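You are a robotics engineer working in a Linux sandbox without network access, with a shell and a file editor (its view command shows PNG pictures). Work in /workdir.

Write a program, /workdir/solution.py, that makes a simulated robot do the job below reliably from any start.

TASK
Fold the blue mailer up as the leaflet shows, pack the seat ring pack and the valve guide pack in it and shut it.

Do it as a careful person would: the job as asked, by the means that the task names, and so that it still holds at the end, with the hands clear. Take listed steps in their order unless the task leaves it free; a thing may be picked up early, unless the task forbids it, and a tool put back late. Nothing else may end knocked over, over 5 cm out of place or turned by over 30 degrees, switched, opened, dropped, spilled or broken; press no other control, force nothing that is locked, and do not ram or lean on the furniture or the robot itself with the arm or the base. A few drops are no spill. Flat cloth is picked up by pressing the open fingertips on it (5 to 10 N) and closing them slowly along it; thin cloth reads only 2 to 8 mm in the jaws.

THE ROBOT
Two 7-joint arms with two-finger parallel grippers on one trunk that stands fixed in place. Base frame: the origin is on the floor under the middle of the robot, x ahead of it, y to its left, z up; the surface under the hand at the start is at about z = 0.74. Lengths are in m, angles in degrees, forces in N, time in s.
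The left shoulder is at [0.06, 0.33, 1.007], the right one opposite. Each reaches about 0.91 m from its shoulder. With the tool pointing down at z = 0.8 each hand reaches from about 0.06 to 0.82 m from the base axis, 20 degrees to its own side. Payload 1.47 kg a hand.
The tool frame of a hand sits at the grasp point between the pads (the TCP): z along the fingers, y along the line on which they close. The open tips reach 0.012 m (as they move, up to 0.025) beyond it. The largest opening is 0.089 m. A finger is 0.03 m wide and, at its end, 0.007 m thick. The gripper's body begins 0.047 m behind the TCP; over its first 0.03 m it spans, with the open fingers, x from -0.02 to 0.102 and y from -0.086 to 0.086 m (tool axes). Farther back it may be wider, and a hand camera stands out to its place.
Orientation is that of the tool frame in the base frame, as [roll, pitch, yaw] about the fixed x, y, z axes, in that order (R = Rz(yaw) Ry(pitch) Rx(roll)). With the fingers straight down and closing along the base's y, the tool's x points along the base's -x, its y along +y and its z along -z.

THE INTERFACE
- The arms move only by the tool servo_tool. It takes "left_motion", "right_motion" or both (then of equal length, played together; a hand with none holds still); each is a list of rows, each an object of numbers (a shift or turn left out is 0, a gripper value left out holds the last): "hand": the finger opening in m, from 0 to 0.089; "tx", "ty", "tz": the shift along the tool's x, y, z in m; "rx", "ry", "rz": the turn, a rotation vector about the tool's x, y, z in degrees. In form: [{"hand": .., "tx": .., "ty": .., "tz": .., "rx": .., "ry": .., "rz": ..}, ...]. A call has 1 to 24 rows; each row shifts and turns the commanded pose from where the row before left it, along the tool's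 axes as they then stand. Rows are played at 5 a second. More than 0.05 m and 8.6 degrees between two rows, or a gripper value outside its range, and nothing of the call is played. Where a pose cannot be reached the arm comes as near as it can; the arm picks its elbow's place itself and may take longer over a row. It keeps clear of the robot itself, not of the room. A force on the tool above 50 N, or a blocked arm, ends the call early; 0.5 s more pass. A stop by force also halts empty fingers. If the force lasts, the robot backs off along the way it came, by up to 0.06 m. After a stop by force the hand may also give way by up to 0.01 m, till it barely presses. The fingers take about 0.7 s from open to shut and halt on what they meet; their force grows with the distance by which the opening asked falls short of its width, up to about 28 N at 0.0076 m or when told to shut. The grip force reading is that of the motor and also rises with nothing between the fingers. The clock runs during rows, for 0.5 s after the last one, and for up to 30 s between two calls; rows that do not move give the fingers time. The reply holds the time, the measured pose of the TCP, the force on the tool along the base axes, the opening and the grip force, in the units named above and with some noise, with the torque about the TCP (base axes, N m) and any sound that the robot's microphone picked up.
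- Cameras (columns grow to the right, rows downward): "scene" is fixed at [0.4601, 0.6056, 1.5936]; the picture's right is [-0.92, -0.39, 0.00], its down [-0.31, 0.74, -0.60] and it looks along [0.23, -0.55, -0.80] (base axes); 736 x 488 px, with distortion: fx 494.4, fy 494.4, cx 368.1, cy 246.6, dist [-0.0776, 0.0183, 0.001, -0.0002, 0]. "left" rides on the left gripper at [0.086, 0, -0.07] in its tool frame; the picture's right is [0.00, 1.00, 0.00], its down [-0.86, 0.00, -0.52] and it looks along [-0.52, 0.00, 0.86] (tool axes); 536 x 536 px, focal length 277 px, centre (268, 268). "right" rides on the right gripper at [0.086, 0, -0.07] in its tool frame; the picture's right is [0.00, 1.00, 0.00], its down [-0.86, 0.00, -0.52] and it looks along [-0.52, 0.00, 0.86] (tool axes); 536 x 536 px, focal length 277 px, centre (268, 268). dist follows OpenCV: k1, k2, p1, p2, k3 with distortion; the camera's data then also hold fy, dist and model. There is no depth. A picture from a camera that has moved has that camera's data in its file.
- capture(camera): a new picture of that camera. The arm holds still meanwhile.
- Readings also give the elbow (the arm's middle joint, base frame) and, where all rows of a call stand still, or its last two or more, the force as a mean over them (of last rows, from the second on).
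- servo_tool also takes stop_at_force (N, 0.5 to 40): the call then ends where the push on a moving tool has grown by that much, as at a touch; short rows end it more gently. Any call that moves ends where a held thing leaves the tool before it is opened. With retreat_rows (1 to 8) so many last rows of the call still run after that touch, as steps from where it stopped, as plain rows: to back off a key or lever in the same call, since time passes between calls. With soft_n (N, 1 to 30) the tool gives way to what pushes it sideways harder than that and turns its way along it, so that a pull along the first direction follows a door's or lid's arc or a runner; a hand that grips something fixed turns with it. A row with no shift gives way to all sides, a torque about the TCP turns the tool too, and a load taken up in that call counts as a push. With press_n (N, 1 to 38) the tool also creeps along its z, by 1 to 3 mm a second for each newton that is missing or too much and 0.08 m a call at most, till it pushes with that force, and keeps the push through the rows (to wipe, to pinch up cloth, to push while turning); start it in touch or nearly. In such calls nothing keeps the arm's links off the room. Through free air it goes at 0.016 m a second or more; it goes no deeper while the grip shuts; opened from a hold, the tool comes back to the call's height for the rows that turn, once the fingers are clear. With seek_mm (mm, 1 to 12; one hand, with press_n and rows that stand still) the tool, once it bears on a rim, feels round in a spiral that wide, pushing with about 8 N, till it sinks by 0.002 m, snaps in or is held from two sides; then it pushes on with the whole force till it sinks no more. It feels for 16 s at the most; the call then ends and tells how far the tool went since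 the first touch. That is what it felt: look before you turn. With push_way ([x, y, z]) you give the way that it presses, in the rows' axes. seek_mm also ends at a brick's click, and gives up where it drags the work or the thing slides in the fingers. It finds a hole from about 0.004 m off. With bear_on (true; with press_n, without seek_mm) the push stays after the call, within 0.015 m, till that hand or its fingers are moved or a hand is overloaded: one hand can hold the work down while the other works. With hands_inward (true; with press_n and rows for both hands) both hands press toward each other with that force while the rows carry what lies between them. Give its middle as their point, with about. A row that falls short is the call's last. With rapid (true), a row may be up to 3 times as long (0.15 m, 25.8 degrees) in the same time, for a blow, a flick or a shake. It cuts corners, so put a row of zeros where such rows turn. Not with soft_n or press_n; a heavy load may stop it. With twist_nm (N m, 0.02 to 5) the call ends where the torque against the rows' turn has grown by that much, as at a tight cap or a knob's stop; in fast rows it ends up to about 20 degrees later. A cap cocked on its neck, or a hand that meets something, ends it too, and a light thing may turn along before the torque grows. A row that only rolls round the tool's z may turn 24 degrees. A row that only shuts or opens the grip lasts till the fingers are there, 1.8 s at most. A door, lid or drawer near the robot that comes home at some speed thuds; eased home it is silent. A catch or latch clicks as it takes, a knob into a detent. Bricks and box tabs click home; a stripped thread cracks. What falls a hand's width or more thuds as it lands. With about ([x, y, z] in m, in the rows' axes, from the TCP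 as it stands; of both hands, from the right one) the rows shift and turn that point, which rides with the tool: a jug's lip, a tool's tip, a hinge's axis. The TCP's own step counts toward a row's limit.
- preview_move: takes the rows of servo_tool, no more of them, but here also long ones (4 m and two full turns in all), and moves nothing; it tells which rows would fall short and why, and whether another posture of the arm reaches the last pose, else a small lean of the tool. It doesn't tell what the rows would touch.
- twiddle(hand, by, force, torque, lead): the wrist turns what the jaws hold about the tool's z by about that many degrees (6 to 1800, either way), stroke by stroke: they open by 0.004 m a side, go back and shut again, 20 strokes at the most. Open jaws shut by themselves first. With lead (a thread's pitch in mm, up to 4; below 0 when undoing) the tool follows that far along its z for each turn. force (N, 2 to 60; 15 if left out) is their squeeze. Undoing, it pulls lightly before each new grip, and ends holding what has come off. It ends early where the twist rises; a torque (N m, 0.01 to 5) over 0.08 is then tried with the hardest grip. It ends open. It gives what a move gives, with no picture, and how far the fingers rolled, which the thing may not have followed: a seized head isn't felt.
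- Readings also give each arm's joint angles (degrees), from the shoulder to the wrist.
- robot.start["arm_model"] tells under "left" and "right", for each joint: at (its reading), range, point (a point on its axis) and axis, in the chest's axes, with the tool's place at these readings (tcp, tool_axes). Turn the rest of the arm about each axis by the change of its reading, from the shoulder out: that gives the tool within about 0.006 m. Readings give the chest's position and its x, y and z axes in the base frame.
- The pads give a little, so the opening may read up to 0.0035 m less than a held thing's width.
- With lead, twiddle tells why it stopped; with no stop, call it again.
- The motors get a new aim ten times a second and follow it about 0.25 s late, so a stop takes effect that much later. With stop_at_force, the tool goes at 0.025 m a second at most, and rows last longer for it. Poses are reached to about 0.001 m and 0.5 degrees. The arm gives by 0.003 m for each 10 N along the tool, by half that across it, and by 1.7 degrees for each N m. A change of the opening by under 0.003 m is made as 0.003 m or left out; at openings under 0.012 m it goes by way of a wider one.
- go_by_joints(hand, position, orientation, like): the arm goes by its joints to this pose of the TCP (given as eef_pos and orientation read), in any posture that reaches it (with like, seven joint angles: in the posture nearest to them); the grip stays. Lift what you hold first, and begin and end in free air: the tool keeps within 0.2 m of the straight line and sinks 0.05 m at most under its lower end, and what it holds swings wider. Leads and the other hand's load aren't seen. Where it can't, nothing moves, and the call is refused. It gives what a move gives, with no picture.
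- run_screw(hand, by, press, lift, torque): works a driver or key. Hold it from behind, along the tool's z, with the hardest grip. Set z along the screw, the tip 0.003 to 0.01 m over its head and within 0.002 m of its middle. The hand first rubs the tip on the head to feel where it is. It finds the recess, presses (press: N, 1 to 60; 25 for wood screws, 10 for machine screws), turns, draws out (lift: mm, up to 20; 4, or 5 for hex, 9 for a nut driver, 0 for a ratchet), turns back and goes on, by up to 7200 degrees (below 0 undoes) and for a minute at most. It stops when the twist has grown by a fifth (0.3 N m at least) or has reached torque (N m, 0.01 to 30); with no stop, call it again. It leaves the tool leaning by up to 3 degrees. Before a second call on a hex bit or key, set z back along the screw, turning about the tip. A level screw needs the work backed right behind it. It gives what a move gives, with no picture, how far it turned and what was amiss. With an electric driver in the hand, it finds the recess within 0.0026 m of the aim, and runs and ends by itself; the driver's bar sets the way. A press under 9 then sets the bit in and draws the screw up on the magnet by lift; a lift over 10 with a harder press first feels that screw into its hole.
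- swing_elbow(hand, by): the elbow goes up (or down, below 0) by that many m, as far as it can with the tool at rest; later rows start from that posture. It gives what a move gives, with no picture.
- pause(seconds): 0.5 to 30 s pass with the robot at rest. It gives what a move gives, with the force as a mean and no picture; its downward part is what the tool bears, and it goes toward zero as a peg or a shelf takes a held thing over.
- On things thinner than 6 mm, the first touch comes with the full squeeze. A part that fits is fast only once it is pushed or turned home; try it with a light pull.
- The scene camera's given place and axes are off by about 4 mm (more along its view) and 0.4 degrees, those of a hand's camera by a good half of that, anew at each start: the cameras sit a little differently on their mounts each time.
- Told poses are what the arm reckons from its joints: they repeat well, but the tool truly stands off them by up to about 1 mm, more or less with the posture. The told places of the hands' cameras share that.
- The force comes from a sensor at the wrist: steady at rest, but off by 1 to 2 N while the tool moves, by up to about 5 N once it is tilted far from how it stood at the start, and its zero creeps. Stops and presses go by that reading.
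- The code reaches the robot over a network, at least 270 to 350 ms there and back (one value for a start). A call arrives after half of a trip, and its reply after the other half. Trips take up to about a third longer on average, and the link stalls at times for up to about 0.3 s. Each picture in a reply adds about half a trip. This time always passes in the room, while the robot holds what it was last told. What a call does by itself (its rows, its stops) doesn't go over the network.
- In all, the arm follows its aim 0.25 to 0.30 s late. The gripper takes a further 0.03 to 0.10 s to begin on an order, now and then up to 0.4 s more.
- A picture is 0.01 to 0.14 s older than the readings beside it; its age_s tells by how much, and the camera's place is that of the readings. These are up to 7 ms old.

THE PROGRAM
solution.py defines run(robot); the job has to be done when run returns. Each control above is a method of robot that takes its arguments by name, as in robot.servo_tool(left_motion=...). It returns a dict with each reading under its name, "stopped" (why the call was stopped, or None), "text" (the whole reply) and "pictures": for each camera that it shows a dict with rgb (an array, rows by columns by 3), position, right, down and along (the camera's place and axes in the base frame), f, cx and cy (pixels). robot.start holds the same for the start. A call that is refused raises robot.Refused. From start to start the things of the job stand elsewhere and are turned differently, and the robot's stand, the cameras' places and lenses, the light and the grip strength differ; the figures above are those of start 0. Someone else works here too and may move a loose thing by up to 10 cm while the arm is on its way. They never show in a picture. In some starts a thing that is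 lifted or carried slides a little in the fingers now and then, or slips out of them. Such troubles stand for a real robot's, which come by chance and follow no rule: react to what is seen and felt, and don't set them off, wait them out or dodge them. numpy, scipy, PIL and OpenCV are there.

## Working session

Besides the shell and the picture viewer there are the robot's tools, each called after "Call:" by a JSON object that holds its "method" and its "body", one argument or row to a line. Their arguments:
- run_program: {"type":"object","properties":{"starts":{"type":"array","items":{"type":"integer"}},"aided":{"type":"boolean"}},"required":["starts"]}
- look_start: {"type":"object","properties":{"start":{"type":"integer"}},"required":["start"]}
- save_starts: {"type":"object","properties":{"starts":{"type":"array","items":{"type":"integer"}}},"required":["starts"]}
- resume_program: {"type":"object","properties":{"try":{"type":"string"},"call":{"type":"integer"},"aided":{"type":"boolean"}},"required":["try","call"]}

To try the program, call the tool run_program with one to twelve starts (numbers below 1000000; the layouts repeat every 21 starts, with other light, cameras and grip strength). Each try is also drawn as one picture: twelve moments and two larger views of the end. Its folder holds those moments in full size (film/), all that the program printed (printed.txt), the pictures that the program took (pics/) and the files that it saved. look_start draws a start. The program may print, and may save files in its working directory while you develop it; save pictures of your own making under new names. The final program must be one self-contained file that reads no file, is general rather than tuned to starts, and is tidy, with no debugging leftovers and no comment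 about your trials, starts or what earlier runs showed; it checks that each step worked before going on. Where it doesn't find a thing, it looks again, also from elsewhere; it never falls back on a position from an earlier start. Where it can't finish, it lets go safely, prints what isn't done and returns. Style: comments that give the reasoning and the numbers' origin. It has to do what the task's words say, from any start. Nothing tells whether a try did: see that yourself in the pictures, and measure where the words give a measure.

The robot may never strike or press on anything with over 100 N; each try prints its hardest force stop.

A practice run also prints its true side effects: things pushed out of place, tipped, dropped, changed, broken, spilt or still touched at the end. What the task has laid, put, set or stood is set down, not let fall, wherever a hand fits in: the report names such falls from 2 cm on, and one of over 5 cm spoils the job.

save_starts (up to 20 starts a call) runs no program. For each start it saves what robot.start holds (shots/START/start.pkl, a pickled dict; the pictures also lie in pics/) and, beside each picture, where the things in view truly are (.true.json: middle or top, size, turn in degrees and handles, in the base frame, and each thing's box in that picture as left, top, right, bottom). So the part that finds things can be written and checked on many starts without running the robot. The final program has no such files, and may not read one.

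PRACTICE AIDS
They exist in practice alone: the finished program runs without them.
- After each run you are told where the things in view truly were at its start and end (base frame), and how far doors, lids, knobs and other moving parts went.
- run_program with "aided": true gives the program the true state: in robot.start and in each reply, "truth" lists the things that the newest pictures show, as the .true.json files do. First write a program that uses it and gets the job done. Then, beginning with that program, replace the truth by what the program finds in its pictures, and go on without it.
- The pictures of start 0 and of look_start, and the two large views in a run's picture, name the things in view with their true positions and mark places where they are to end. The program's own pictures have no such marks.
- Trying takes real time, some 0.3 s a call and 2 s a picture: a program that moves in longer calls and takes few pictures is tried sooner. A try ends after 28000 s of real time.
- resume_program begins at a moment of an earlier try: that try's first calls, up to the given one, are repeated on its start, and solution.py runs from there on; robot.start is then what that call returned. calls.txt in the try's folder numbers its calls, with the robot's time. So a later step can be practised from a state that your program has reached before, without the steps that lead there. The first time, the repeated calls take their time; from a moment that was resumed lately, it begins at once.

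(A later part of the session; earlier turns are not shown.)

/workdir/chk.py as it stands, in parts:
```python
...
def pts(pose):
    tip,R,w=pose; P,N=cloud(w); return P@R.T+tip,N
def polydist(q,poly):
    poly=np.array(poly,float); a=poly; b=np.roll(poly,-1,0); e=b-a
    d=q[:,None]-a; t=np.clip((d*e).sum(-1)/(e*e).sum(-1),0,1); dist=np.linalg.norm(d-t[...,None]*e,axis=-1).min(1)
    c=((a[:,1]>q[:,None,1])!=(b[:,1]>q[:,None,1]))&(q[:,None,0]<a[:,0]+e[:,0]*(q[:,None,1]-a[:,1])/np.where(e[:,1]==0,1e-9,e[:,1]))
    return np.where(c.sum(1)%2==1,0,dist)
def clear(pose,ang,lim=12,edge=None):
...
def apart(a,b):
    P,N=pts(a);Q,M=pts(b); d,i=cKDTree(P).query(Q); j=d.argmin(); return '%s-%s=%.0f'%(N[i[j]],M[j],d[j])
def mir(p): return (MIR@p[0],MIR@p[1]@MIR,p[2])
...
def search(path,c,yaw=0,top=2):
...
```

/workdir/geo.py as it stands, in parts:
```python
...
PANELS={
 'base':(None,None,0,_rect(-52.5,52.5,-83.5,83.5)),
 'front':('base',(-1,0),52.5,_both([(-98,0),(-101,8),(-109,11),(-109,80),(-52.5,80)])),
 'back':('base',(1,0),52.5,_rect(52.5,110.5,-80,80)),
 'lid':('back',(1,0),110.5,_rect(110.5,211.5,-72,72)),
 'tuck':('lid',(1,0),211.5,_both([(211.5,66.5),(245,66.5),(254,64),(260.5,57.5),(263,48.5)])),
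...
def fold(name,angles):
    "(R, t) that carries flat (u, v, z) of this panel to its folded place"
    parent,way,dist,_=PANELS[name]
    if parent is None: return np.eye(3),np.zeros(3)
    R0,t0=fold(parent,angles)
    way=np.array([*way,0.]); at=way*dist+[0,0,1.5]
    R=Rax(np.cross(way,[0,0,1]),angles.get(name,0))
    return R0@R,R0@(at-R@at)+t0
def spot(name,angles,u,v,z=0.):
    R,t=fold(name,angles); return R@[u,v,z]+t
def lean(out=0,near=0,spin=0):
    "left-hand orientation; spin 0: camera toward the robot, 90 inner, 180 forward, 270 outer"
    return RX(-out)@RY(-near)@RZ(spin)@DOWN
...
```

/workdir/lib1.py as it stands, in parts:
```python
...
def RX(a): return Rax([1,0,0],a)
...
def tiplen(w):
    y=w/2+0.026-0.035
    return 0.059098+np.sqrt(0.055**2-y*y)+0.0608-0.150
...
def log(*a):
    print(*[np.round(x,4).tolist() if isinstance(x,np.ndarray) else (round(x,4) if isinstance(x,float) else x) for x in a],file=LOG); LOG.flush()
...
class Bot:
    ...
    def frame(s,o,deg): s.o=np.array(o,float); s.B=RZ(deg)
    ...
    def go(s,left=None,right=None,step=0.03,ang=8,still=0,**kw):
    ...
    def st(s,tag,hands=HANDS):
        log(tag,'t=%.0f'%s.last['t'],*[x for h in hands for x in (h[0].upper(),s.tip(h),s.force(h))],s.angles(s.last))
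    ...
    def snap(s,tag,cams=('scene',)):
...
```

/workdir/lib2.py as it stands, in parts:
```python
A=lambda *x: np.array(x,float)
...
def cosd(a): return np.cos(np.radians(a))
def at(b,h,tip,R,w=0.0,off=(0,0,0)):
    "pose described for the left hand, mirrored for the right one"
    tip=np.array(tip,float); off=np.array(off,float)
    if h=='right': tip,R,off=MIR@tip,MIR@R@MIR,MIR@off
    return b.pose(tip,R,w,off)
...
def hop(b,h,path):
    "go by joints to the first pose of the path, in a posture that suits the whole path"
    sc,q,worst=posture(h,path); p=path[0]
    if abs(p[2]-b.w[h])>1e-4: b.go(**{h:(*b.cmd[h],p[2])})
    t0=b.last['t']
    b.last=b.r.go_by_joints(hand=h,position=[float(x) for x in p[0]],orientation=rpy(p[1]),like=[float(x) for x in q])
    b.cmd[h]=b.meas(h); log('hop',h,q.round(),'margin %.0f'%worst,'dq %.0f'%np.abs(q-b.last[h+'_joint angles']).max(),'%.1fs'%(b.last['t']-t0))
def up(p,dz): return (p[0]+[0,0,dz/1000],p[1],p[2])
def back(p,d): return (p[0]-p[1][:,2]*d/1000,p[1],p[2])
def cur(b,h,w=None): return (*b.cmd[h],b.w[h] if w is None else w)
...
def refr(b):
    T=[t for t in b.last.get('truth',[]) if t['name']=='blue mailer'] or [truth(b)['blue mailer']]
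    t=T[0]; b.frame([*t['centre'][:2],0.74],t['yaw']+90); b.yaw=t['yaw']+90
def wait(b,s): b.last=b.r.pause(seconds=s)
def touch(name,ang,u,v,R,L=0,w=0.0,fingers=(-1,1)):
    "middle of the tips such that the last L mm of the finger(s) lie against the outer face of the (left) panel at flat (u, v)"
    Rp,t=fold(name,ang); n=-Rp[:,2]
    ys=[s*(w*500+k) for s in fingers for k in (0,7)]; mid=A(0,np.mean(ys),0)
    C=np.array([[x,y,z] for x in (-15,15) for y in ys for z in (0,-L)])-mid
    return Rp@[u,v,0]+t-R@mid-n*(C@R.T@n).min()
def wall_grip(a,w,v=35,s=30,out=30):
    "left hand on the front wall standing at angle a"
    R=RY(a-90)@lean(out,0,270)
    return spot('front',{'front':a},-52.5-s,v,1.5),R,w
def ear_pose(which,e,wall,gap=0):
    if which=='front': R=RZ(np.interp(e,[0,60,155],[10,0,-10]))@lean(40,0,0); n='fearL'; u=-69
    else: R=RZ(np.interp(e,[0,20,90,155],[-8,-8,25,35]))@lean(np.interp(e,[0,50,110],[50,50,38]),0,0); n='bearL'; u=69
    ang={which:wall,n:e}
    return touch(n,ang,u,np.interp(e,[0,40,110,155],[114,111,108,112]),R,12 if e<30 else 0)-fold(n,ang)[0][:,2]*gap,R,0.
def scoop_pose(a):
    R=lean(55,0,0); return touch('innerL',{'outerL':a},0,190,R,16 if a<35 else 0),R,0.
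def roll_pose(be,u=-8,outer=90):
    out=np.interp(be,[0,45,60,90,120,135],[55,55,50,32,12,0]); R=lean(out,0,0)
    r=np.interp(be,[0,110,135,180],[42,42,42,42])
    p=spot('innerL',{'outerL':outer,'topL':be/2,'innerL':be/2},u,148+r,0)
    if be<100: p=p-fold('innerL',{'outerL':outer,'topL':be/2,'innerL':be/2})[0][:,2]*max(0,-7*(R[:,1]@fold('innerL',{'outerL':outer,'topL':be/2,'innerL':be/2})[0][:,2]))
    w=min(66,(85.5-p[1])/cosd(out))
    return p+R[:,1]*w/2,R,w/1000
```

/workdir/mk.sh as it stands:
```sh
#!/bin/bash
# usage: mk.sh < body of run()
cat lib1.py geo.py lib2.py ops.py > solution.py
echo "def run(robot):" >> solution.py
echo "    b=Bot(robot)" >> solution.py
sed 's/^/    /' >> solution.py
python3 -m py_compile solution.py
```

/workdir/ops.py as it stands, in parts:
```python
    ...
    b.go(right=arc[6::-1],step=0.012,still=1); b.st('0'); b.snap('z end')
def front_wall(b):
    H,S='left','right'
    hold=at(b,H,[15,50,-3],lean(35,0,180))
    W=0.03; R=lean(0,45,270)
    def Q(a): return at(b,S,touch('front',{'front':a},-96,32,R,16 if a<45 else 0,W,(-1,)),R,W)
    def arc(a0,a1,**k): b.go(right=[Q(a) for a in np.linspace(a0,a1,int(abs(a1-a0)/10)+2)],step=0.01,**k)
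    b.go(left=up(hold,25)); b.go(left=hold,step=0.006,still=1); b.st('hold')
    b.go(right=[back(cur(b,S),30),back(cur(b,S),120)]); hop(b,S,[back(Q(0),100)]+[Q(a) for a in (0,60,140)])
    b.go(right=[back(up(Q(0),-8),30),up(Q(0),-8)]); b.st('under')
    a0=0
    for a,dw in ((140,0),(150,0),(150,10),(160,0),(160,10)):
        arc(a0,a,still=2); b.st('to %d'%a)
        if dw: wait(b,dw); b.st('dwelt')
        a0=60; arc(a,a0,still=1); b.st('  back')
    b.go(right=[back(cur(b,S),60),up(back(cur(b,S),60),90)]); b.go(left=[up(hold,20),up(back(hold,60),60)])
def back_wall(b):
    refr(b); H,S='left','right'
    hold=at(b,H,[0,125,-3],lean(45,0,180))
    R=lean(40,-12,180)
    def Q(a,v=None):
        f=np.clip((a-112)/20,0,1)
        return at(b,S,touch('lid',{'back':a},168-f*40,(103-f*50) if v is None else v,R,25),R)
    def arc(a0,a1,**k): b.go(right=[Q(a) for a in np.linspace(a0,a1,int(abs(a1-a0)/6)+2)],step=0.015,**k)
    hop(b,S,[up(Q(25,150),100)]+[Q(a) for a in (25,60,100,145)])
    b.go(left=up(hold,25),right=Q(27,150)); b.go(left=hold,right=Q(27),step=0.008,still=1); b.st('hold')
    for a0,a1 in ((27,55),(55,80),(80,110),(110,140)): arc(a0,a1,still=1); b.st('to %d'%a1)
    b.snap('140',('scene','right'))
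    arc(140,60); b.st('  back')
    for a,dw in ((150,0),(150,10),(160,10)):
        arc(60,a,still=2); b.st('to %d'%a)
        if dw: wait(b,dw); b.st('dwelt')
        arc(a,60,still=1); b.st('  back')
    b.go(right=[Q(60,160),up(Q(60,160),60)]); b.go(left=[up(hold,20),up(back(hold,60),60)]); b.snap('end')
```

```bash
cd /workdir; cat >> chk.py <<'E'
def minclear(pose,ang,target=(),other=None,pack=True):
    P,N=pts(pose); best=(99,''); big=~np.isin(N,['tip','fin18'])
    for n in PANELS:
        if n[-1]=='R' and other is not None and P[:,1].min()>-60: continue
        R,t=fold(n,ang); q=(P-t)@R; m=np.abs(q[:,2]-1.5)<best[0]+1.5
        if n in target: m&=big
        elif n in ('base','outerL','front','back'): m&=N!='tip'
        pol=np.array(PANELS[n][3]); m&=(q[:,:2]>pol.min(0)-best[0]).all(1)&(q[:,:2]<pol.max(0)+best[0]).all(1)
        if not m.any(): continue
        d=np.hypot(polydist(q[m,:2],PANELS[n][3]),np.maximum(0,np.abs(q[m,2]-1.5)-1.5)); i=d.argmin()
        if d[i]<best[0]: best=(d[i],n+'/'+N[m][i])
    z=np.where(N=='tip',99,P[:,2]-(np.abs(P[:,1])>232)*17*pack); i=z.argmin()
    if z[i]<best[0]: best=(z[i],'table/'+N[i])
    if other is not None:
        d,i=other.query(P[::3],distance_upper_bound=100); 
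        if d.min()/2<best[0]: best=(d.min()/2,'hand')
    return best
E
cat > t1.py <<'E'
exec(open('chk.py').read()); exec(open('lib2.py').read())
G=cKDTree(pts(mir(wall_grip(85,0.003)))[0]); ang={'front':85,'back':83}
import itertools
for which,n,u,extra in (('back','bearL',69,{}),('back','bearL',69,{'fearL':90}),('front','fearL',-69,{'bearL':90})):
  for spin in (90,135,180,225):
    row=[]
    for e in (0,45,90,125,155):
        a={**ang,**extra,n:e}; best=[]
        for out,near in itertools.product((25,35,45,55),(-15,0,10,20,30)):
            R=lean(out,near,spin); p=(touch(n,a,u,112,R,12 if e<30 else 0),R,0.)
            best.append((*minclear(p,a,(n,),G),out,near))
        best.sort(key=lambda r:-r[0]); row.append('%d:%.0f(%d,%d)'%(e,best[0][0],*best[0][2:]))
    print(which,extra,spin,' '.join(row))
E
time python3 t1.py 2>&1 | grep -v Warn
```

```text
back {} 90 0:9(55,0) 45:16(45,10) 90:16(55,10) 125:7(25,20) 155:4(25,20)
back {} 135 0:6(45,10) 45:14(45,20) 90:8(45,20) 125:4(55,-15) 155:6(25,30)
back {} 180 0:8(55,0) 45:16(45,20) 90:20(35,20) 125:16(45,20) 155:10(45,10)
back {} 225 0:4(35,-15) 45:14(45,20) 90:13(35,20) 125:4(55,10) 155:0(25,-15)
back {'fearL': 90} 90 0:9(55,0) 45:16(45,10) 90:16(45,20) 125:8(55,20) 155:2(55,20)
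back {'fearL': 90} 135 0:6(45,10) 45:14(45,20) 90:16(45,30) 125:4(55,-15) 155:0(25,-15)
back {'fearL': 90} 180 0:8(55,0) 45:16(45,20) 90:15(45,10) 125:11(45,10) 155:10(45,10)
back {'fearL': 90} 225 0:4(35,-15) 45:14(45,20) 90:16(45,20) 125:5(45,20) 155:0(55,20)
front {'bearL': 90} 90 0:17(35,30) 45:17(35,30) 90:22(35,0) 125:18(45,0) 155:7(55,-15)
front {'bearL': 90} 135 0:20(25,30) 45:17(35,30) 90:17(35,10) 125:11(45,10) 155:5(45,0)
front {'bearL': 90} 180 0:19(25,30) 45:21(35,20) 90:18(45,20) 125:12(55,0) 155:13(55,0)
front {'bearL': 90} 225 0:20(35,30) 45:19(35,30) 90:21(35,0) 125:12(45,0) 155:9(45,0)
real	0m19.331s
user	0m18.284s
sys	0m1.143s
```

```bash
cd /workdir; python3 - <<'E'
s=open('lib2.py').read()
i=s.index('def ear_pose')
s=s[:i]+'''def ear_pose(which,e,wall,gap=0):
    if which=='front': R=lean(np.interp(e,[0,45,120],[35,40,52]),np.interp(e,[0,45,120],[20,15,0]),180); n='fearL'; u=-71
    else: R=lean(np.interp(e,[0,60],[53,45]),np.interp(e,[0,45,90,140],[0,15,15,10]),180); n='bearL'; u=71
    ang={which:wall,n:e}
    return touch(n,ang,u,np.interp(e,[0,40,110,155],[114,111,108,112]),R,np.interp(e,[0,40],[14,0]))-fold(n,ang)[0][:,2]*gap,R,0.
def scoop_pose(a):
    R=lean(np.interp(a,[10,50],[46,55]),np.interp(a,[30,80],[0,28]),180); return touch('innerL',{'outerL':a},np.interp(a,[30,80],[0,4]),190,R,np.interp(a,[10,45],[18,0])),R,0.
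def roll_pose(be,u=4,outer=90,near=28):
    out=np.interp(be,[0,45,60,90,120,135],[55,55,50,32,12,0]); R=lean(out,near,180)
    ang={'outerL':outer,'topL':be/2,'innerL':be/2}; n=-fold('innerL',ang)[0][:,2]; y=-R[:,1]
    p=spot('innerL',ang,u,148+np.interp(be,[135,180],[40,36]),0)
    p=p+n*(max(0,7*(y@n))+15*abs(R[:,0]@n))
    w=min(66,(85-p[1]+15*abs(R[1,0]))/cosd(out))
    if be<45: w=60
    return p+y*w/2,R,w/1000
'''
open('lib2.py','w').write(s)
s=open('chk.py').read().replace("(e*e).sum(-1),0,1)","((e*e).sum(-1)+1e-9),0,1)")
open('chk.py','w').write(s)
E
cat > t1.py <<'E'
exec(open('chk.py').read()); exec(open('lib2.py').read())
G=mir(wall_grip(85,0.003)); ang={'front':85,'back':83}
for which,n in (('back','bearL'),('front','fearL')):
    for e in (0,20,45,70,90,120,155):
        p=ear_pose(which,e,ang[which]); a=dict(ang); a[n]=e
        if which=='front': a['bearL']=90
        print(which,e,p[0].round(),'%.0f %s'%minclear(p,a,(n,)),apart(p,G))
ang.update(fearL=90,bearL=90)
for a in (10,30,60,90): p=scoop_pose(a); print('scoop',a,p[0].round(),clear(p,{**ang,'outerL':a},8),apart(p,G))
for be in (0,30,45,60,75,90,105,120,135,150,165,180): p=roll_pose(be); print('roll',be,p[0].round(),round(p[2],3),'%.0f %s'%minclear(p,{**{k:v for k,v in ang.items()},'outerL':90,'topL':be/2,'innerL':be/2},('outerL','topL','innerL','fearL','bearL')),apart(p,G))
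print(clear(p,{**ang,'outerL':90,'topL':90,'innerL':90},14))
P={'ears':[ear_pose('back',e,85) for e in (0,90,155,0)]+[ear_pose('front',e,85) for e in (0,90,155)],
'side':[scoop_pose(a) for a in (8,45,90)]+[roll_pose(b) for b in (0,60,90,135,180)]}
for n,p in P.items():
    for x in (0.46,0.54):
      for y in (-0.12,0.12): print(n,x,y,search(p,(x,y),0,1))
E
python3 t1.py
```

```text
back 0 [ 73. 114.  18.] 14 innerL/body tip-tip=169
back 20 [ 60. 117.  19.] 16 bearL/fin38 tip-tip=163
back 45 [ 45. 114.  21.] 14 wingL/body tip-tip=151
back 70 [ 32. 103.  23.] 16 wingL/body tip-tip=135
back 90 [26. 89. 23.] 20 wingL/body tip-tip=120
back 120 [25. 75. 24.] 17 wingL/body tip-tip=107
back 155 [28. 57. 23.] 10 wingL/body tip-tip=95
front 0 [-70. 114.  19.] 20 fearL/fin38 tip-tip=130
front 20 [-58. 116.  20.] 22 fearL/fin38 tip-tip=131
front 45 [-42. 112.  21.] 23 outerL/fin18 tip-tip=127
front 70 [-30.  99.  22.] 22 outerL/fin18 tip-tip=115
front 90 [-25.  87.  22.] 17 front/fin18 tip-tip=105
front 120 [-23.  76.  23.] 15 bearL/tip tip-tip=95
front 155 [-26.  58.  22.] 9 wingL/cam tip-tip=77
scoop 10 [  0. 191.   3.] table/tip=-2 innerL/fin18=0 innerL/tip=0 table/fin18=7 tip-tip=213
scoop 30 [  0. 181.  46.] innerL/tip=0 innerL/fin18=3 tip-tip=201
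scoop 60 [  2. 145.  89.] innerL/tip=0 innerL/fin18=5 tip-tip=172
scoop 90 [  4.  95. 108.] innerL/tip=0 tip-body=124
roll 0 [  4. 112.  81.] 0.06 26 innerL/fin38 tip-body=124
roll 30 [ 4. 87. 80.] 0.06 33 innerL/fin38 tip-body=99
roll 45 [ 4. 75. 77.] 0.056 29 topL/fin38 tip-body=89
roll 60 [ 4. 70. 68.] 0.064 26 outerL/fin38 tip-body=81
roll 75 [ 4. 66. 62.] 0.062 22 outerL/fin38 fin62-dark=75
roll 90 [ 4. 64. 56.] 0.059 18 outerL/fin38 fin62-dark=64
roll 105 [ 4. 63. 50.] 0.054 14 outerL/fin38 fin62-body=54
roll 120 [ 4. 63. 43.] 0.048 9 topL/fin38 fin62-body=47
roll 135 [ 4. 65. 38.] 0.041 4 topL/fin38 fin62-body=39
roll 150 [ 4. 69. 30.] 0.032 0 outerL/fin38 fin62-fin18=46
roll 165 [ 4. 74. 25.] 0.021 0 outerL/fin38 body-tip=52
roll 180 [ 4. 80. 23.] 0.01 0 outerL/fin38 body-tip=56
outerL/fin48=0 outerL/tip=0 innerL/fin18=0 innerL/tip=0 topL/fin48=2 bearL/tip=3 fearL/fin18=4 fearL/tip=4 bearL/fin18=4 topL/tip=12 front/body=12 base/tip=13 outerL/body=14 topL/body=14
ears 0.46 -0.12 m 31(j4) j3=56 j5 38..63 j6 -54..19 j7 -45..-27
ears 0.46 0.12 m 27(j5) j3=40 j5 -148..-136 j6 -59..-8 j7 112..140
ears 0.54 -0.12 m 48(j5) j3=0 j5 75..127 j6 12..52 j7 -79..-40
ears 0.54 0.12 m 33(j4) j3=13 j5 50..92 j6 28..61 j7 -78..-44
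side 0.46 -0.12 m 33(j4) j3=-11 j5 -94..4 j6 -60..13 j7 52..123
side 0.46 0.12 m 24(j5) j3=34 j5 -151..-101 j6 -54..42 j7 89..131
side 0.54 -0.12 m 37(j5) j3=-6 j5 76..138 j6 -50..49 j7 -94..-48
side 0.54 0.12 m 40(j4) j3=34 j5 29..126 j6 -19..50 j7 -103..-41
```

```bash
cd /workdir; python3 - <<'E'
s=open('ops.py').read()
s=s[:s.index('def front_wall')]+'''def front_wall(b):
    H,S='left','right'
    R=lean(35,0,180); hold=at(b,H,[15,50,1],R)
    W=0.03; R=lean(0,45,270)
    def Q(a): return at(b,S,touch('front',{'front':a},-96,32,R,16 if a<45 else 0,W,(-1,)),R,W)
    def arc(a0,a1,**k): b.go(right=[Q(a) for a in np.linspace(a0,a1,int(abs(a1-a0)/10)+2)],step=0.01,**k)
    b.go(left=up(hold,25)); b.go(left=up(hold,-3),step=0.006,still=1); b.st('hold')
    b.go(right=[back(cur(b,S),30),back(cur(b,S),120)]); hop(b,S,[back(Q(0),100)]+[Q(a) for a in (0,60,140)])
    b.go(right=[back(up(Q(0),-8),30),up(Q(0),-8)]); b.st('under')
    arc(0,150,still=2); b.st('to'); wait(b,14); b.st('dwelt'); arc(150,65,still=1); b.st('  back')
    b.go(right=[back(cur(b,S),60),up(back(cur(b,S),60),90)]); b.go(left=[up(hold,20),up(back(hold,60),60)])
def back_wall(b):
    refr(b); H,S='left','right'
    hold=at(b,H,[0,120,1],lean(45,0,180))
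    R=lean(40,-12,180)
    def Q(a,v=None):
        f=np.clip((a-112)/20,0,1)
        return at(b,S,touch('lid',{'back':a},168-f*40,(103-f*50) if v is None else v,R,25),R)
    def arc(a0,a1,**k): b.go(right=[Q(a) for a in np.linspace(a0,a1,int(abs(a1-a0)/6)+2)],step=0.015,**k)
    hop(b,S,[up(Q(25,150),100)]+[Q(a) for a in (25,60,100,145)])
    b.go(left=up(hold,25),right=Q(27,150)); b.go(left=hold,right=Q(27),step=0.008,still=1); b.st('hold')
    arc(27,148,still=2); b.st('to'); wait(b,14); b.st('dwelt'); arc(148,66); b.st('  back')
    b.go(right=[Q(66,160),up(Q(66,160),60)]); b.go(left=[up(hold,20),up(back(hold,60),100)])
def J(b,h): return np.round(b.last[h+'_joint angles']).astype(int).tolist()
def take_wall(b,H,goal=None):
    refr(b)
    g=lambda a,w: at(b,H,*wall_grip(a,w))
    hop(b,H,[back(g(81,0.04),90),g(81,0.04)])
    b.go(**{H:back(g(81,0.04),30)}); b.go(**{H:g(81,0.04)},step=0.01); b.go(**{H:g(81,0)},still=2); b.st('gripped'); log(b.last[H+'_width'])
    if goal is not None: b.frame([goal[0],goal[1],0.74],goal[2])
    b.go(**{H:g(85,0)},step=0.015,still=1); b.st('moved')
def ears(b,S):
    Q=lambda which,e,gap=0: at(b,S,*ear_pose(which,e,85 if which=='front' else 83,gap))
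    hop(b,S,[up(back(Q('back',0,10),50),80)]+[Q(w,e) for w in ('back','front') for e in (0,90,155)])
    for which in ('back','front'):
        p=Q(which,0,10)
        b.go(**{S:[back(p,45),p]})
        b.go(**{S:[Q(which,e) for e in range(0,156,5)][::2]+[Q(which,155)]},step=0.01,still=1); b.st(which+' ear',(S,)); log(J(b,S))
        wait(b,8); b.st('dwelt',(S,))
        b.go(**{S:[Q(which,e) for e in range(145,69,-15)]+[back(Q(which,70),50)]},step=0.015); b.st('off',(S,))
        if which=='back': b.go(**{S:up(back(Q('front',0,10),45),50)})
def side(b,H,S):
    g=wall_grip(77,0); Rr=RX(-8); pv=A(0,83.5,0)
    lifted=at(b,H,Rr@(g[0]-pv)+pv+[0,0,8],Rr@g[1],0)
    Q=lambda a: at(b,S,*scoop_pose(a)); Z=lambda be: at(b,S,*roll_pose(be))
    p=at(b,S,[0,190,10],scoop_pose(10)[1])
    b.go(**{S:[up(cur(b,S),30),up(back(p,60),30)]})
    b.go(**{H:lifted,S:at(b,S,[0,225,14],scoop_pose(10)[1])},step=0.015,still=1); b.st('lifted'); b.snap('lift',('scene',))
    b.go(**{S:p},step=0.01)
    b.go(**{H:at(b,H,*wall_grip(88,0)),S:Q(16)},step=0.008,still=1); b.st('lowered')
    b.go(**{S:[Q(a) for a in range(20,61,8)]},step=0.015,still=1); b.st('60'); log(J(b,S))
    b.go(**{S:[Q(a) for a in range(66,91,8)]+[Z(0)]},step=0.015,still=1); b.st('90'); log(J(b,S)); b.snap('90',('scene',H))
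    for be0,be1 in ((15,60),(70,100),(110,140),(150,170),(175,180)):
        b.go(**{S:[Z(be) for be in np.linspace(be0,be1,4)]},step=0.008,still=1); b.st('roll %d'%be1); log(J(b,S),b.last[S+'_width'])
        if be1 in (100,170): b.snap('r%d'%be1,(H,))
    b.go(**{S:cur(b,S,0)},still=3); b.st('pinch'); log(b.last[S+'_width']); b.snap('pinch',(H,))
    b.go(**{S:cur(b,S,0.03)},still=3); b.st('open')
    b.go(**{S:back(cur(b,S),80)}); b.st('off'); b.snap('off',('scene',))
'''
open('ops.py','w').write(s)
E
./mk.sh <<'E'
refr(b); b.frame([0.455,0.058,0.74],1)
front_wall(b); back_wall(b)
take_wall(b,'right',(0.55,0.058,0)); ears(b,'left'); b.snap('ears',('scene','right'))
side(b,'right','left')
E
```

```text
(no output)
```

Call:
{"method": "resume_program", "body": {
  "try": "runs/018_start0",
  "call": 30,
  "aided": true
}}

```text
start 0: the program ran to its end; ended at 236 s after 59 calls; force stops 0; side effects: spares mailer back is still touched; spares mailer flap is still touched; spares mailer right dust is still touched; spares mailer right back ear is still touched; picture: runs/020_start0/film.png
truly, at the start (base frame, m): blue mailer middle [0.588, 0.089, 0.741], turned -86.0 degrees; seat ring pack middle [0.588, 0.367, 0.748], turned -5.0 degrees; blue mailer inside top [0.592, 0.089, 0.743], turned -86.0 degrees; valve guide pack middle [0.574, -0.251, 0.748], turned -126.0 degrees; blue mailer right front ear middle [0.515, -0.02, 0.741], turned to -0.0 degrees (shut 90.0, open 0.0); blue mailer right inner wall middle [0.6, -0.088, 0.741], turned to 0.0 degrees (shut 90.0, open 0.0); blue mailer right wall top middle [0.598, -0.056, 0.741], turned to 0.0 degrees (shut 90.0, open 0.0); blue mailer right outer wall middle [0.595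, -0.024, 0.741], turned to -0.0 degrees (shut 90.0, open 0.0); blue mailer front wall middle [0.507, 0.083, 0.741], turned to 0.0 degrees (shut 90.0, open 0.0); blue mailer left front ear middle [0.501, 0.186, 0.741], turned to -0.0 degrees (shut 90.0, open 0.0); blue mailer right back ear middle [0.675, -0.009, 0.741], turned to 0.0 degrees (shut 90.0, open 0.0); blue mailer left wall top middle [0.578, 0.233, 0.741], turned to 0.0 degrees (shut 90.0, open 0.0); blue mailer left inner wall middle [0.576, 0.265, 0.741], turned to 0.0 degrees (shut 90.0, open 0.0); blue mailer left outer wall middle [0.58, 0.201, 0.741], turned to -0.0 degrees (shut 90.0, open 0.0); blue mailer back wall middle [0.669, 0.094, 0.741], turned to -0.0 degrees (shut 90.0, open 0.0); blue mailer right lid wing middle [0.756, 0.007, 0.741], turned to 0.0 degrees (shut 90.0, open 0.0)
truly, at the end (base frame, m): blue mailer middle [0.405, 0.058, 0.742], turned -44.0 degrees; seat ring pack middle [0.588, 0.367, 0.748], turned -5.0 degrees; blue mailer inside top [0.408, 0.061, 0.743], turned -44.0 degrees; valve guide pack middle [0.574, -0.251, 0.748], turned -126.0 degrees; blue mailer right back ear middle [0.499, 0.016, 0.769], turned to 44.8 degrees (shut 90.0, open 0.0); blue mailer right lid wing middle [0.481, 0.028, 0.851], turned to 79.9 degrees (shut 90.0, open 0.0); blue mailer right outer wall middle [0.486, -0.021, 0.742], turned to 0.2 degrees (shut 90.0, open 0.0); blue mailer lid middle [0.442, 0.095, 0.85], turned to -2.7 degrees (shut 90.0, open 0.0); blue mailer right wall top middle [0.509, -0.043, 0.742], turned to 1.3 degrees (shut 90.0, open 0.0); blue mailer right front ear middle [0.438, -0.056, 0.769], turned to -0.1 degrees (shut 90.0, open 0.0); blue mailer back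 wall middle [0.441, 0.095, 0.771], turned to 91.3 degrees (shut 90.0, open 0.0); blue mailer right inner wall middle [0.532, -0.065, 0.743], turned to 1.3 degrees (shut 90.0, open 0.0); blue mailer tuck flap middle [0.436, 0.09, 0.925], turned to 21.4 degrees (shut 90.0, open 0.0); blue mailer left lid wing middle [0.371, 0.155, 0.851], turned to 18.4 degrees (shut 90.0, open 0.0); blue mailer front wall middle [0.364, 0.016, 0.77], turned to 78.2 degrees (shut 90.0, open 0.0); blue mailer left back ear middle [0.367, 0.167, 0.769], turned to -0.8 degrees (shut 90.0, open 0.0)
truly, parts that move: blue mailer right front ear turns from 90 (shut) to 0 (open) degrees: -0 at the start, -0.1 to -0 on the way, -0.1 at the end; blue mailer right inner wall turns from 90 (shut) to 0 (open) degrees: 0 at the start, 0 to 1.5 on the way, 1.3 at the end; blue mailer right wall top turns from 90 (shut) to 0 (open) degrees: 0 at the start, 0 to 4.2 on the way, 1.3 at the end; blue mailer right outer wall turns from 90 (shut) to 0 (open) degrees: -0 at the start, -4.6 to 2.5 on the way, 0.2 at the end; blue mailer front wall turns from 90 (shut) to 0 (open) degrees: 0 at the start, 0 to 134.2 on the way, 78.2 at the end; blue mailer left front ear turns from 90 (shut) to 0 (open) degrees: -0 at the start, -0.2 to -0 on the way, -0.2 at the end; blue mailer right back ear turns from 90 (shut) to 0 (open) degrees: 0 at the start, -26.6 to 44.8 on the way, 44.8 at the end; blue mailer left wall top turns from 90 (shut) to 0 (open) degrees: 0 at the start, 0 to 1.2 on the way, 0.7 at the end
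```

```bash
cd /workdir; cut -c1-190 runs/020_start0/log.txt | head -n 30
```

```text
hold t=75 L [16.8, 49.1, 4.4] [-3.7, 1.4, 12.4] R [-85.9, -45.3, 10.7] [-0.3, 0.9, -3.0] base=[5, -3, 1]/-88/0 FW=6 BW=37
hop right [48.0, 4.0, 26.0, 146.0, -77.0, 46.0, -134.0] margin 35 dq 5 4.5s
under t=83 L [17.3, 49.1, 4.4] [-3.4, 1.3, 12.5] R [-83.0, -31.8, -8.3] [0.3, 1.3, 0.5] base=[6, -3, 1]/-88/0 BW=37
to t=88 L [19.0, 49.1, 4.7] [0.4, 0.4, 10.6] R [-4.6, -29.7, 41.2] [-2.1, 3.1, 1.5] base=[8, -3, 1]/-87/0 FW=134 BW=37
dwelt t=103 L [19.0, 49.0, 4.7] [0.6, 0.2, 10.5] R [-4.5, -29.8, 41.0] [-1.8, 3.0, 1.7] base=[9, -3, 1]/-87/0 FW=134 BW=37
  back t=106 L [19.0, 49.0, 4.7] [0.3, 0.3, 10.6] R [-63.2, -32.0, 52.6] [0.0, 2.1, -1.1] base=[9, -3, 1]/-87/0 FW=80 BW=37
hop right [5.0, 43.0, 4.0, 75.0, 39.0, 76.0, -13.0] margin 62 dq 0 4.0s
hold t=119 L [0.8, 119.4, 6.3] [-3.5, 1.6, 12.3] R [167.3, -102.5, 28.7] [-2.3, -0.9, 0.7] base=[0, -1, 1]/-87/0 FW=80 BW=37
to t=126 L [1.4, 118.6, 6.7] [-3.6, 0.5, 13.1] R [-5.7, -52.7, 53.6] [1.1, -0.2, 4.1] base=[-3, -1, 1]/-89/0 LWT=1 LBE=-7 RDW=2 RBE=-6 D=10 BW=140
dwelt t=141 L [1.7, 118.6, 6.7] [-2.7, -0.3, 12.1] R [-7.2, -52.5, 53.4] [-0.3, 0.0, 3.4] base=[-4, -1, 1]/-89/0 LWT=1 LBE=-10 RDW=2 RBE=-10 D=9 BW=141
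  back t=146 L [1.7, 118.7, 6.7] [-2.8, 0.1, 12.2] R [117.1, -103.1, 99.2] [-2.1, -0.6, 0.7] base=[-4, -1, 1]/-89/0 LWT=1 LBE=-1 RDW=2 RBE=-1 D=1 BW=83 FW=80
hop right [34.0, -6.0, 6.0, 149.0, 59.0, 21.0, 73.0] margin 32 dq 0 2.8s
gripped t=159 L [-1.4, 163.3, 143.7] [0.0, 0.3, -0.4] R [-53.7, -35.4, 36.5] [0.3, -2.4, 10.7] base=[-19, 52, 2]/-124/0 RBE=-16 RDW=1 BW=131 FW=79
0.0128
moved t=161 L [-95.6, 160.2, 143.8] [0.0, 0.2, -0.5] R [-55.5, -30.3, 43.9] [-8.3, -1.9, 19.0] base=[-67, 74, 2]/-115/0 RBE=-26 RDW=9 BW=95 D=1 FW=79
hop left [-8.0, 33.0, -0.0, 97.0, 56.0, 73.0, -37.0] margin 37 dq 0 2.7s
back ear t=170 L [38.6, 88.9, 24.8] [11.8, 33.0, -1.9] base=[-69, 59, 4]/-111/2 RBE=-22 LBE=10 RDW=17 ROW=2 BW=95 LDW=34 D=-1
[0, 29, 7, 119, 74, 40, -52]
dwelt t=179 L [37.9, 86.8, 24.8] [11.2, 31.0, -1.5] base=[-68, 58, 4]/-112/2 RBE=-22 LBE=12 RDW=17 ROW=2 BW=95 LDW=36 D=-2
off t=182 L [18.8, 136.6, 56.5] [-0.2, 0.3, -1.1] base=[-82, 73, 3]/-103/1 RBE=-14 RDW=22 LDW=18 ROW=2 BW=96
front ear t=190 L [-25.1, 57.7, 22.8] [0.2, 0.4, -0.6] base=[-132, 29, 2]/-63/0 RBE=26 RDW=64 BW=95 D=-4 FW=78 LDW=18
[-2, 29, 8, 122, 70, 52, -52]
dwelt t=199 L [-25.2, 57.7, 22.9] [0.2, 0.5, -0.6] base=[-132, 29, 2]/-63/0 RBE=26 RDW=64 BW=95 D=-4 FW=78 LDW=18
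off t=202 L [-37.4, 133.6, 57.9] [0.1, 0.6, -0.8] base=[-132, 30, 2]/-63/0 RBE=26 RDW=64 LDW=18 BW=95 D=-4 FW=78
snap ears scene base=[-132, 30, 2]/-63/0 RBE=26 RDW=64 LDW=18 BW=95 D=-4 FW=78
snap ears right base=[-132, 30, 2]/-63/0 RBE=26 RDW=64 LDW=18 BW=95 D=-4 FW=78
lifted t=207 L [-0.4, 224.8, 13.2] [0.0, 0.6, -0.4] R [-59.4, -39.0, 45.7] [-0.8, 0.1, 1.5] base=[-132, 29, 9]/-66/1 RBE=25 RDW=60 ROW=-5 RWT=4 RIW=1 BW=104 D=-3 FW=78 LDW=18
snap lift scene base=[-132, 29, 9]/-66/1 RBE=25 RDW=60 ROW=-5 RWT=4 RIW=1 BW=104 D=-3 FW=78 LDW=18
lowered t=211 L [-0.4, 189.7, 17.2] [0.4, 0.5, -0.7] R [-51.2, -33.5, 42.2] [-3.6, -3.3, 16.6] base=[-130, 34, 2]/-68/0 RBE=21 RDW=57 RWT=1 RIW=1 BW=91 D=-2 FW=78 LDW=18
60 t=214 L [2.6, 145.1, 88.9] [0.1, 0.8, -1.3] R [-51.2, -33.3, 42.1] [-3.1, -3.1, 16.2] base=[-129, 34, 2]/-68/0 RBE=21 RDW=57 RWT=1 RIW=1 BW=91 D=-2 LDW=18 FW=78
```

```bash
cd /workdir; cat >> lib2.py <<'E'
def high(p,z=265):
    return up(p,max(0,z-(p[0][2]+p[1][2,2]*tiplen(p[2])-0.74)*1000))
def transit(b,h,path,z=265):
    b.go(**{h:high(cur(b,h,path[0][2]),z)},step=0.045)
    hop(b,h,[high(path[0],z)]+path); b.go(**{h:path[0]},step=0.045)
E
sed -i "s/hop(b,H,\[back(g(81,0.04),90),g(81,0.04)\])/transit(b,H,[back(g(81,0.04),60),g(81,0.04)])/; s/hop(b,S,\[up(back(Q('back',0,10),50),80)\]/transit(b,S,[back(Q('back',0,10),50)]/" ops.py
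./mk.sh <<'E'
take_wall(b,'right',(0.55,0.058,0)); ears(b,'left'); b.snap('ears',('scene','right'))
side(b,'right','left')
E
grep -n " 14[0-9]\.\| 15[0-9]\." runs/020_start0/calls.txt
```

```text
47:47 141.1 s pause
48:48 145.6 s servo_tool
49:49 147.3 s servo_tool
50:50 149.4 s servo_tool
51:51 150.9 s servo_tool
52:52 153.7 s go_by_joints
53:53 155.3 s servo_tool
54:54 156.7 s servo_tool
55:55 158.6 s servo_tool
```

Call:
{"method": "resume_program", "body": {
  "try": "runs/020_start0",
  "call": 50,
  "aided": true
}}

```text
start 0: the program ran to its end; ended at 243 s after 42 calls; force stops 0; side effects: spares mailer front is still touched; picture: runs/021_start0/film.png
truly, at the start (base frame, m): blue mailer middle [0.588, 0.089, 0.741], turned -86.0 degrees; seat ring pack middle [0.588, 0.367, 0.748], turned -5.0 degrees; blue mailer inside top [0.592, 0.089, 0.743], turned -86.0 degrees; valve guide pack middle [0.574, -0.251, 0.748], turned -126.0 degrees; blue mailer right front ear middle [0.515, -0.02, 0.741], turned to -0.0 degrees (shut 90.0, open 0.0); blue mailer right inner wall middle [0.6, -0.088, 0.741], turned to 0.0 degrees (shut 90.0, open 0.0); blue mailer right wall top middle [0.598, -0.056, 0.741], turned to 0.0 degrees (shut 90.0, open 0.0); blue mailer right outer wall middle [0.595, -0.024, 0.741], turned to -0.0 degrees (shut 90.0, open 0.0); blue mailer front wall middle [0.507, 0.083, 0.741], turned to 0.0 degrees (shut 90.0, open 0.0); blue mailer left front ear middle [0.501, 0.186, 0.741], turned to -0.0 degrees (shut 90.0, open 0.0); blue mailer right back ear middle [0.675, -0.009, 0.741], turned to 0.0 degrees (shut 90.0, open 0.0); blue mailer left wall top middle [0.578, 0.233, 0.741], turned to 0.0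 degrees (shut 90.0, open 0.0); blue mailer left inner wall middle [0.576, 0.265, 0.741], turned to 0.0 degrees (shut 90.0, open 0.0); blue mailer left outer wall middle [0.58, 0.201, 0.741], turned to -0.0 degrees (shut 90.0, open 0.0); blue mailer back wall middle [0.669, 0.094, 0.741], turned to -0.0 degrees (shut 90.0, open 0.0); blue mailer right lid wing middle [0.756, 0.007, 0.741], turned to 0.0 degrees (shut 90.0, open 0.0)
truly, at the end (base frame, m): blue mailer middle [0.549, 0.058, 0.742], turned -90.0 degrees; seat ring pack middle [0.588, 0.367, 0.748], turned -5.0 degrees; blue mailer inside top [0.553, 0.058, 0.743], turned -90.0 degrees; valve guide pack middle [0.574, -0.251, 0.748], turned -126.0 degrees; blue mailer front wall middle [0.496, 0.058, 0.771], turned to 87.8 degrees (shut 90.0, open 0.0); blue mailer right front ear middle [0.496, -0.045, 0.77], turned to -0.1 degrees (shut 90.0, open 0.0); blue mailer left inner wall middle [0.549, 0.153, 0.807], turned to 67.2 degrees (shut 90.0, open 0.0); blue mailer left front ear middle [0.519, 0.138, 0.77], turned to 89.5 degrees (shut 90.0, open 0.0); blue mailer left wall top middle [0.549, 0.178, 0.791], turned to 34.4 degrees (shut 90.0, open 0.0); blue mailer right outer wall middle [0.55, -0.054, 0.742], turned to 0.7 degrees (shut 90.0, open 0.0); blue mailer left outer wall middle [0.549, 0.16, 0.765], turned to 51.3 degrees (shut 90.0, open 0.0); blue mailer left back ear middle [0.586, 0.14, 0.774], turned to 85.1 degrees (shut 90.0, open 0.0); blue mailer right wall top middle [0.55, -0.087, 0.743], turned to 1.2 degrees (shut 90.0, open 0.0); blue mailer back wall middle [0.609, 0.058, 0.77], turned to 76.0 degrees (shut 90.0, open 0.0); blue mailer left lid wing middle [0.628, 0.151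, 0.847], turned to 0.5 degrees (shut 90.0, open 0.0); blue mailer right back ear middle [0.609, -0.045, 0.768], turned to -0.9 degrees (shut 90.0, open 0.0)
truly, parts that move: blue mailer right front ear turns from 90 (shut) to 0 (open) degrees: -0 at the start, -0.1 to -0 on the way, -0.1 at the end; blue mailer right inner wall turns from 90 (shut) to 0 (open) degrees: 0 at the start, 0 to 2.3 on the way, 1.3 at the end; blue mailer right wall top turns from 90 (shut) to 0 (open) degrees: 0 at the start, 0 to 2.7 on the way, 1.2 at the end; blue mailer right outer wall turns from 90 (shut) to 0 (open) degrees: -0 at the start, -0 to 2.5 on the way, 0.7 at the end; blue mailer front wall turns from 90 (shut) to 0 (open) degrees: 0 at the start, 0 to 134.2 on the way, 87.8 at the end; blue mailer left front ear turns from 90 (shut) to 0 (open) degrees: -0 at the start, -0.2 to 153.5 on the way, 89.5 at the end; blue mailer right back ear turns from 90 (shut) to 0 (open) degrees: 0 at the start, -9.7 to 0.2 on the way, -0.9 at the end; blue mailer left wall top turns from 90 (shut) to 0 (open) degrees: 0 at the start, 0 to 68 on the way, 34.4 at the end
```

```bash
cd /workdir; cut -c1-210 runs/021_start0/log.txt | grep -v ^snap
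```

```text
hop right [34.0, -21.0, 1.0, 138.0, 30.0, 43.0, 104.0] margin 34 dq 1 3.2s
gripped t=160 L [-1.3, 163.3, 143.7] [0.1, 0.5, -0.6] R [-57.1, -34.2, 30.9] [-1.3, -0.1, 0.2] base=[0, 0, 2]/-89/0 FW=81 BW=82 RBE=-1 D=1 RDW=1
0.0029
moved t=163 L [-95.2, 160.4, 143.7] [-0.1, 0.5, -0.6] R [-54.7, -34.3, 31.3] [-1.2, 0.3, 0.6] base=[0, 0, 2]/-90/0 FW=85 BW=80 RBE=-1 RDW=1
hop left [-6.0, 23.0, -4.0, 90.0, 54.0, 84.0, -24.0] margin 37 dq 1 2.8s
back ear t=176 L [26.4, 57.4, 22.9] [-0.3, 1.2, -0.4] base=[0, -1, 2]/-91/0 LBE=144 FW=85 LWT=1 BW=77
[3, 29, 8, 120, 77, 39, -53]
dwelt t=185 L [26.4, 57.6, 23.1] [-0.6, 1.2, 0.0] base=[0, -1, 2]/-91/0 LBE=144 FW=85 LWT=1 BW=76
off t=189 L [19.2, 136.2, 56.4] [-0.4, 0.5, -0.8] base=[0, 0, 2]/-90/0 FW=85 LWT=1 LBE=85 BW=74
front ear t=198 L [-26.1, 58.3, 23.2] [1.0, 1.1, -1.0] base=[-1, 0, 2]/-90/0 LFE=154 FW=85 LBE=85 LWT=1 BW=74
[-1, 29, 7, 122, 71, 53, -53]
dwelt t=206 L [-26.0, 58.3, 23.2] [1.2, 0.6, -0.9] base=[-1, 0, 2]/-90/0 LFE=153 FW=85 LBE=85 LWT=1 BW=74
off t=210 L [-37.9, 133.1, 56.8] [-0.1, 0.5, -0.4] base=[0, 0, 2]/-90/0 FW=85 LFE=91 LWT=1 LBE=85 BW=74
lifted t=215 L [0.7, 224.8, 13.3] [-0.2, 0.6, -0.5] R [-59.2, -39.3, 45.3] [-1.8, 0.5, 0.3] base=[0, -2, 20]/-90/8 FW=76 LWT=1 ROW=2 RWT=3 LFE=91 BW=74 RIW=2
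lowered t=219 L [0.2, 189.4, 15.8] [0.3, 1.0, -1.1] R [-53.4, -34.2, 31.8] [-0.9, -0.7, 1.2] base=[0, 0, 2]/-90/0 LIW=6 FW=87 LWT=7 LOW=13 RWT=1 BW=74 LFE=91 LBE=85 RIW=1
60 t=222 L [2.5, 145.0, 88.6] [0.4, 0.7, -1.0] R [-54.3, -34.1, 31.8] [-1.8, -0.2, 0.4] base=[-1, 0, 2]/-90/0 LIW=6 FW=88 LWT=7 LOW=54 LFE=91 LBE=85 RWT=1 BW=74
[-9, 16, 3, 131, 81, 55, -62]
90 t=224 L [4.3, 112.2, 81.3] [0.1, 1.3, -1.3] R [-54.0, -34.0, 32.1] [-1.2, -0.7, 0.5] base=[0, 0, 2]/-90/0 LIW=4 LWT=5 FW=88 LOW=86 LFE=91 LBE=88 RWT=1 BW=74
[-5, 15, 8, 137, 106, 46, -77]
roll 60 t=228 L [3.4, 69.6, 68.1] [-0.3, 0.8, 0.9] R [-53.9, -34.0, 31.9] [-1.0, -0.5, -0.5] base=[0, 0, 2]/-90/0 LWT=44 LIW=13 LOW=90 FW=88 LFE=91 LBE=93 BW=74 RWT=1
[1, 16, 11, 135, 112, 36, -80] 0.0641
roll 100 t=230 L [3.7, 62.6, 51.8] [0.1, 1.9, 1.3] R [-54.1, -34.3, 31.6] [-1.5, -1.3, -0.8] base=[0, 0, 2]/-90/0 LWT=68 LIW=29 LOW=90 LFE=91 FW=88 LBE=100 BW=74 RWT=1
[13, 18, 14, 128, 112, 5, -79] 0.0556
roll 140 t=232 L [4.2, 65.4, 36.0] [-0.7, 1.0, 3.2] R [-53.9, -34.6, 31.3] [-0.5, -1.3, -0.8] base=[0, -1, 2]/-90/0 LWT=57 LIW=81 LOW=90 LFE=91 FW=88 LBE=95 BW=74 RWT=1
[8, 34, 36, 114, 105, -36, -82] 0.0389
roll 170 t=234 L [4.2, 74.3, 30.9] [-1.7, 1.0, 11.5] R [-53.9, -34.3, 31.4] [-0.8, -0.6, -1.7] base=[0, 0, 2]/-90/0 LWT=51 LIW=110 LOW=89 LFE=91 LBE=89 FW=88 BW=74 RWT=1
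[8, 33, 34, 117, 102, -33, -79] 0.022
roll 180 t=237 L [4.1, 76.1, 29.7] [-2.3, -1.2, 11.5] R [-53.6, -34.3, 31.6] [-0.8, 0.1, -1.4] base=[0, 0, 2]/-90/0 LWT=51 LIW=116 LOW=90 LFE=91 LBE=89 FW=88 BW=75 RWT=1
[8, 33, 34, 118, 101, -33, -78] 0.018
pinch t=238 L [4.5, 77.3, 28.6] [-1.8, -0.2, 10.2] R [-53.6, -34.3, 31.6] [-0.7, 0.4, -1.0] base=[0, 0, 2]/-90/0 LWT=53 LIW=118 LOW=90 LFE=90 LBE=90 FW=88 BW=76 RWT=1
0.0157
open t=241 L [4.5, 77.2, 29.0] [-1.1, -2.2, 0.3] R [-53.8, -33.5, 31.6] [-0.6, 2.7, -0.1] base=[-1, 1, 2]/-90/0 LWT=48 LIW=110 LOW=89 LFE=90 LBE=89 FW=88 BW=76 RWT=1
off t=243 L [-33.7, 81.4, 92.6] [-0.3, 0.4, -0.7] R [-53.4, -34.5, 31.7] [-1.1, -0.1, 0.3] base=[-1, 0, 2]/-90/0 FW=88 LIW=67 LFE=90 LWT=34 LOW=51 LBE=85 RWT=1 BW=76
```

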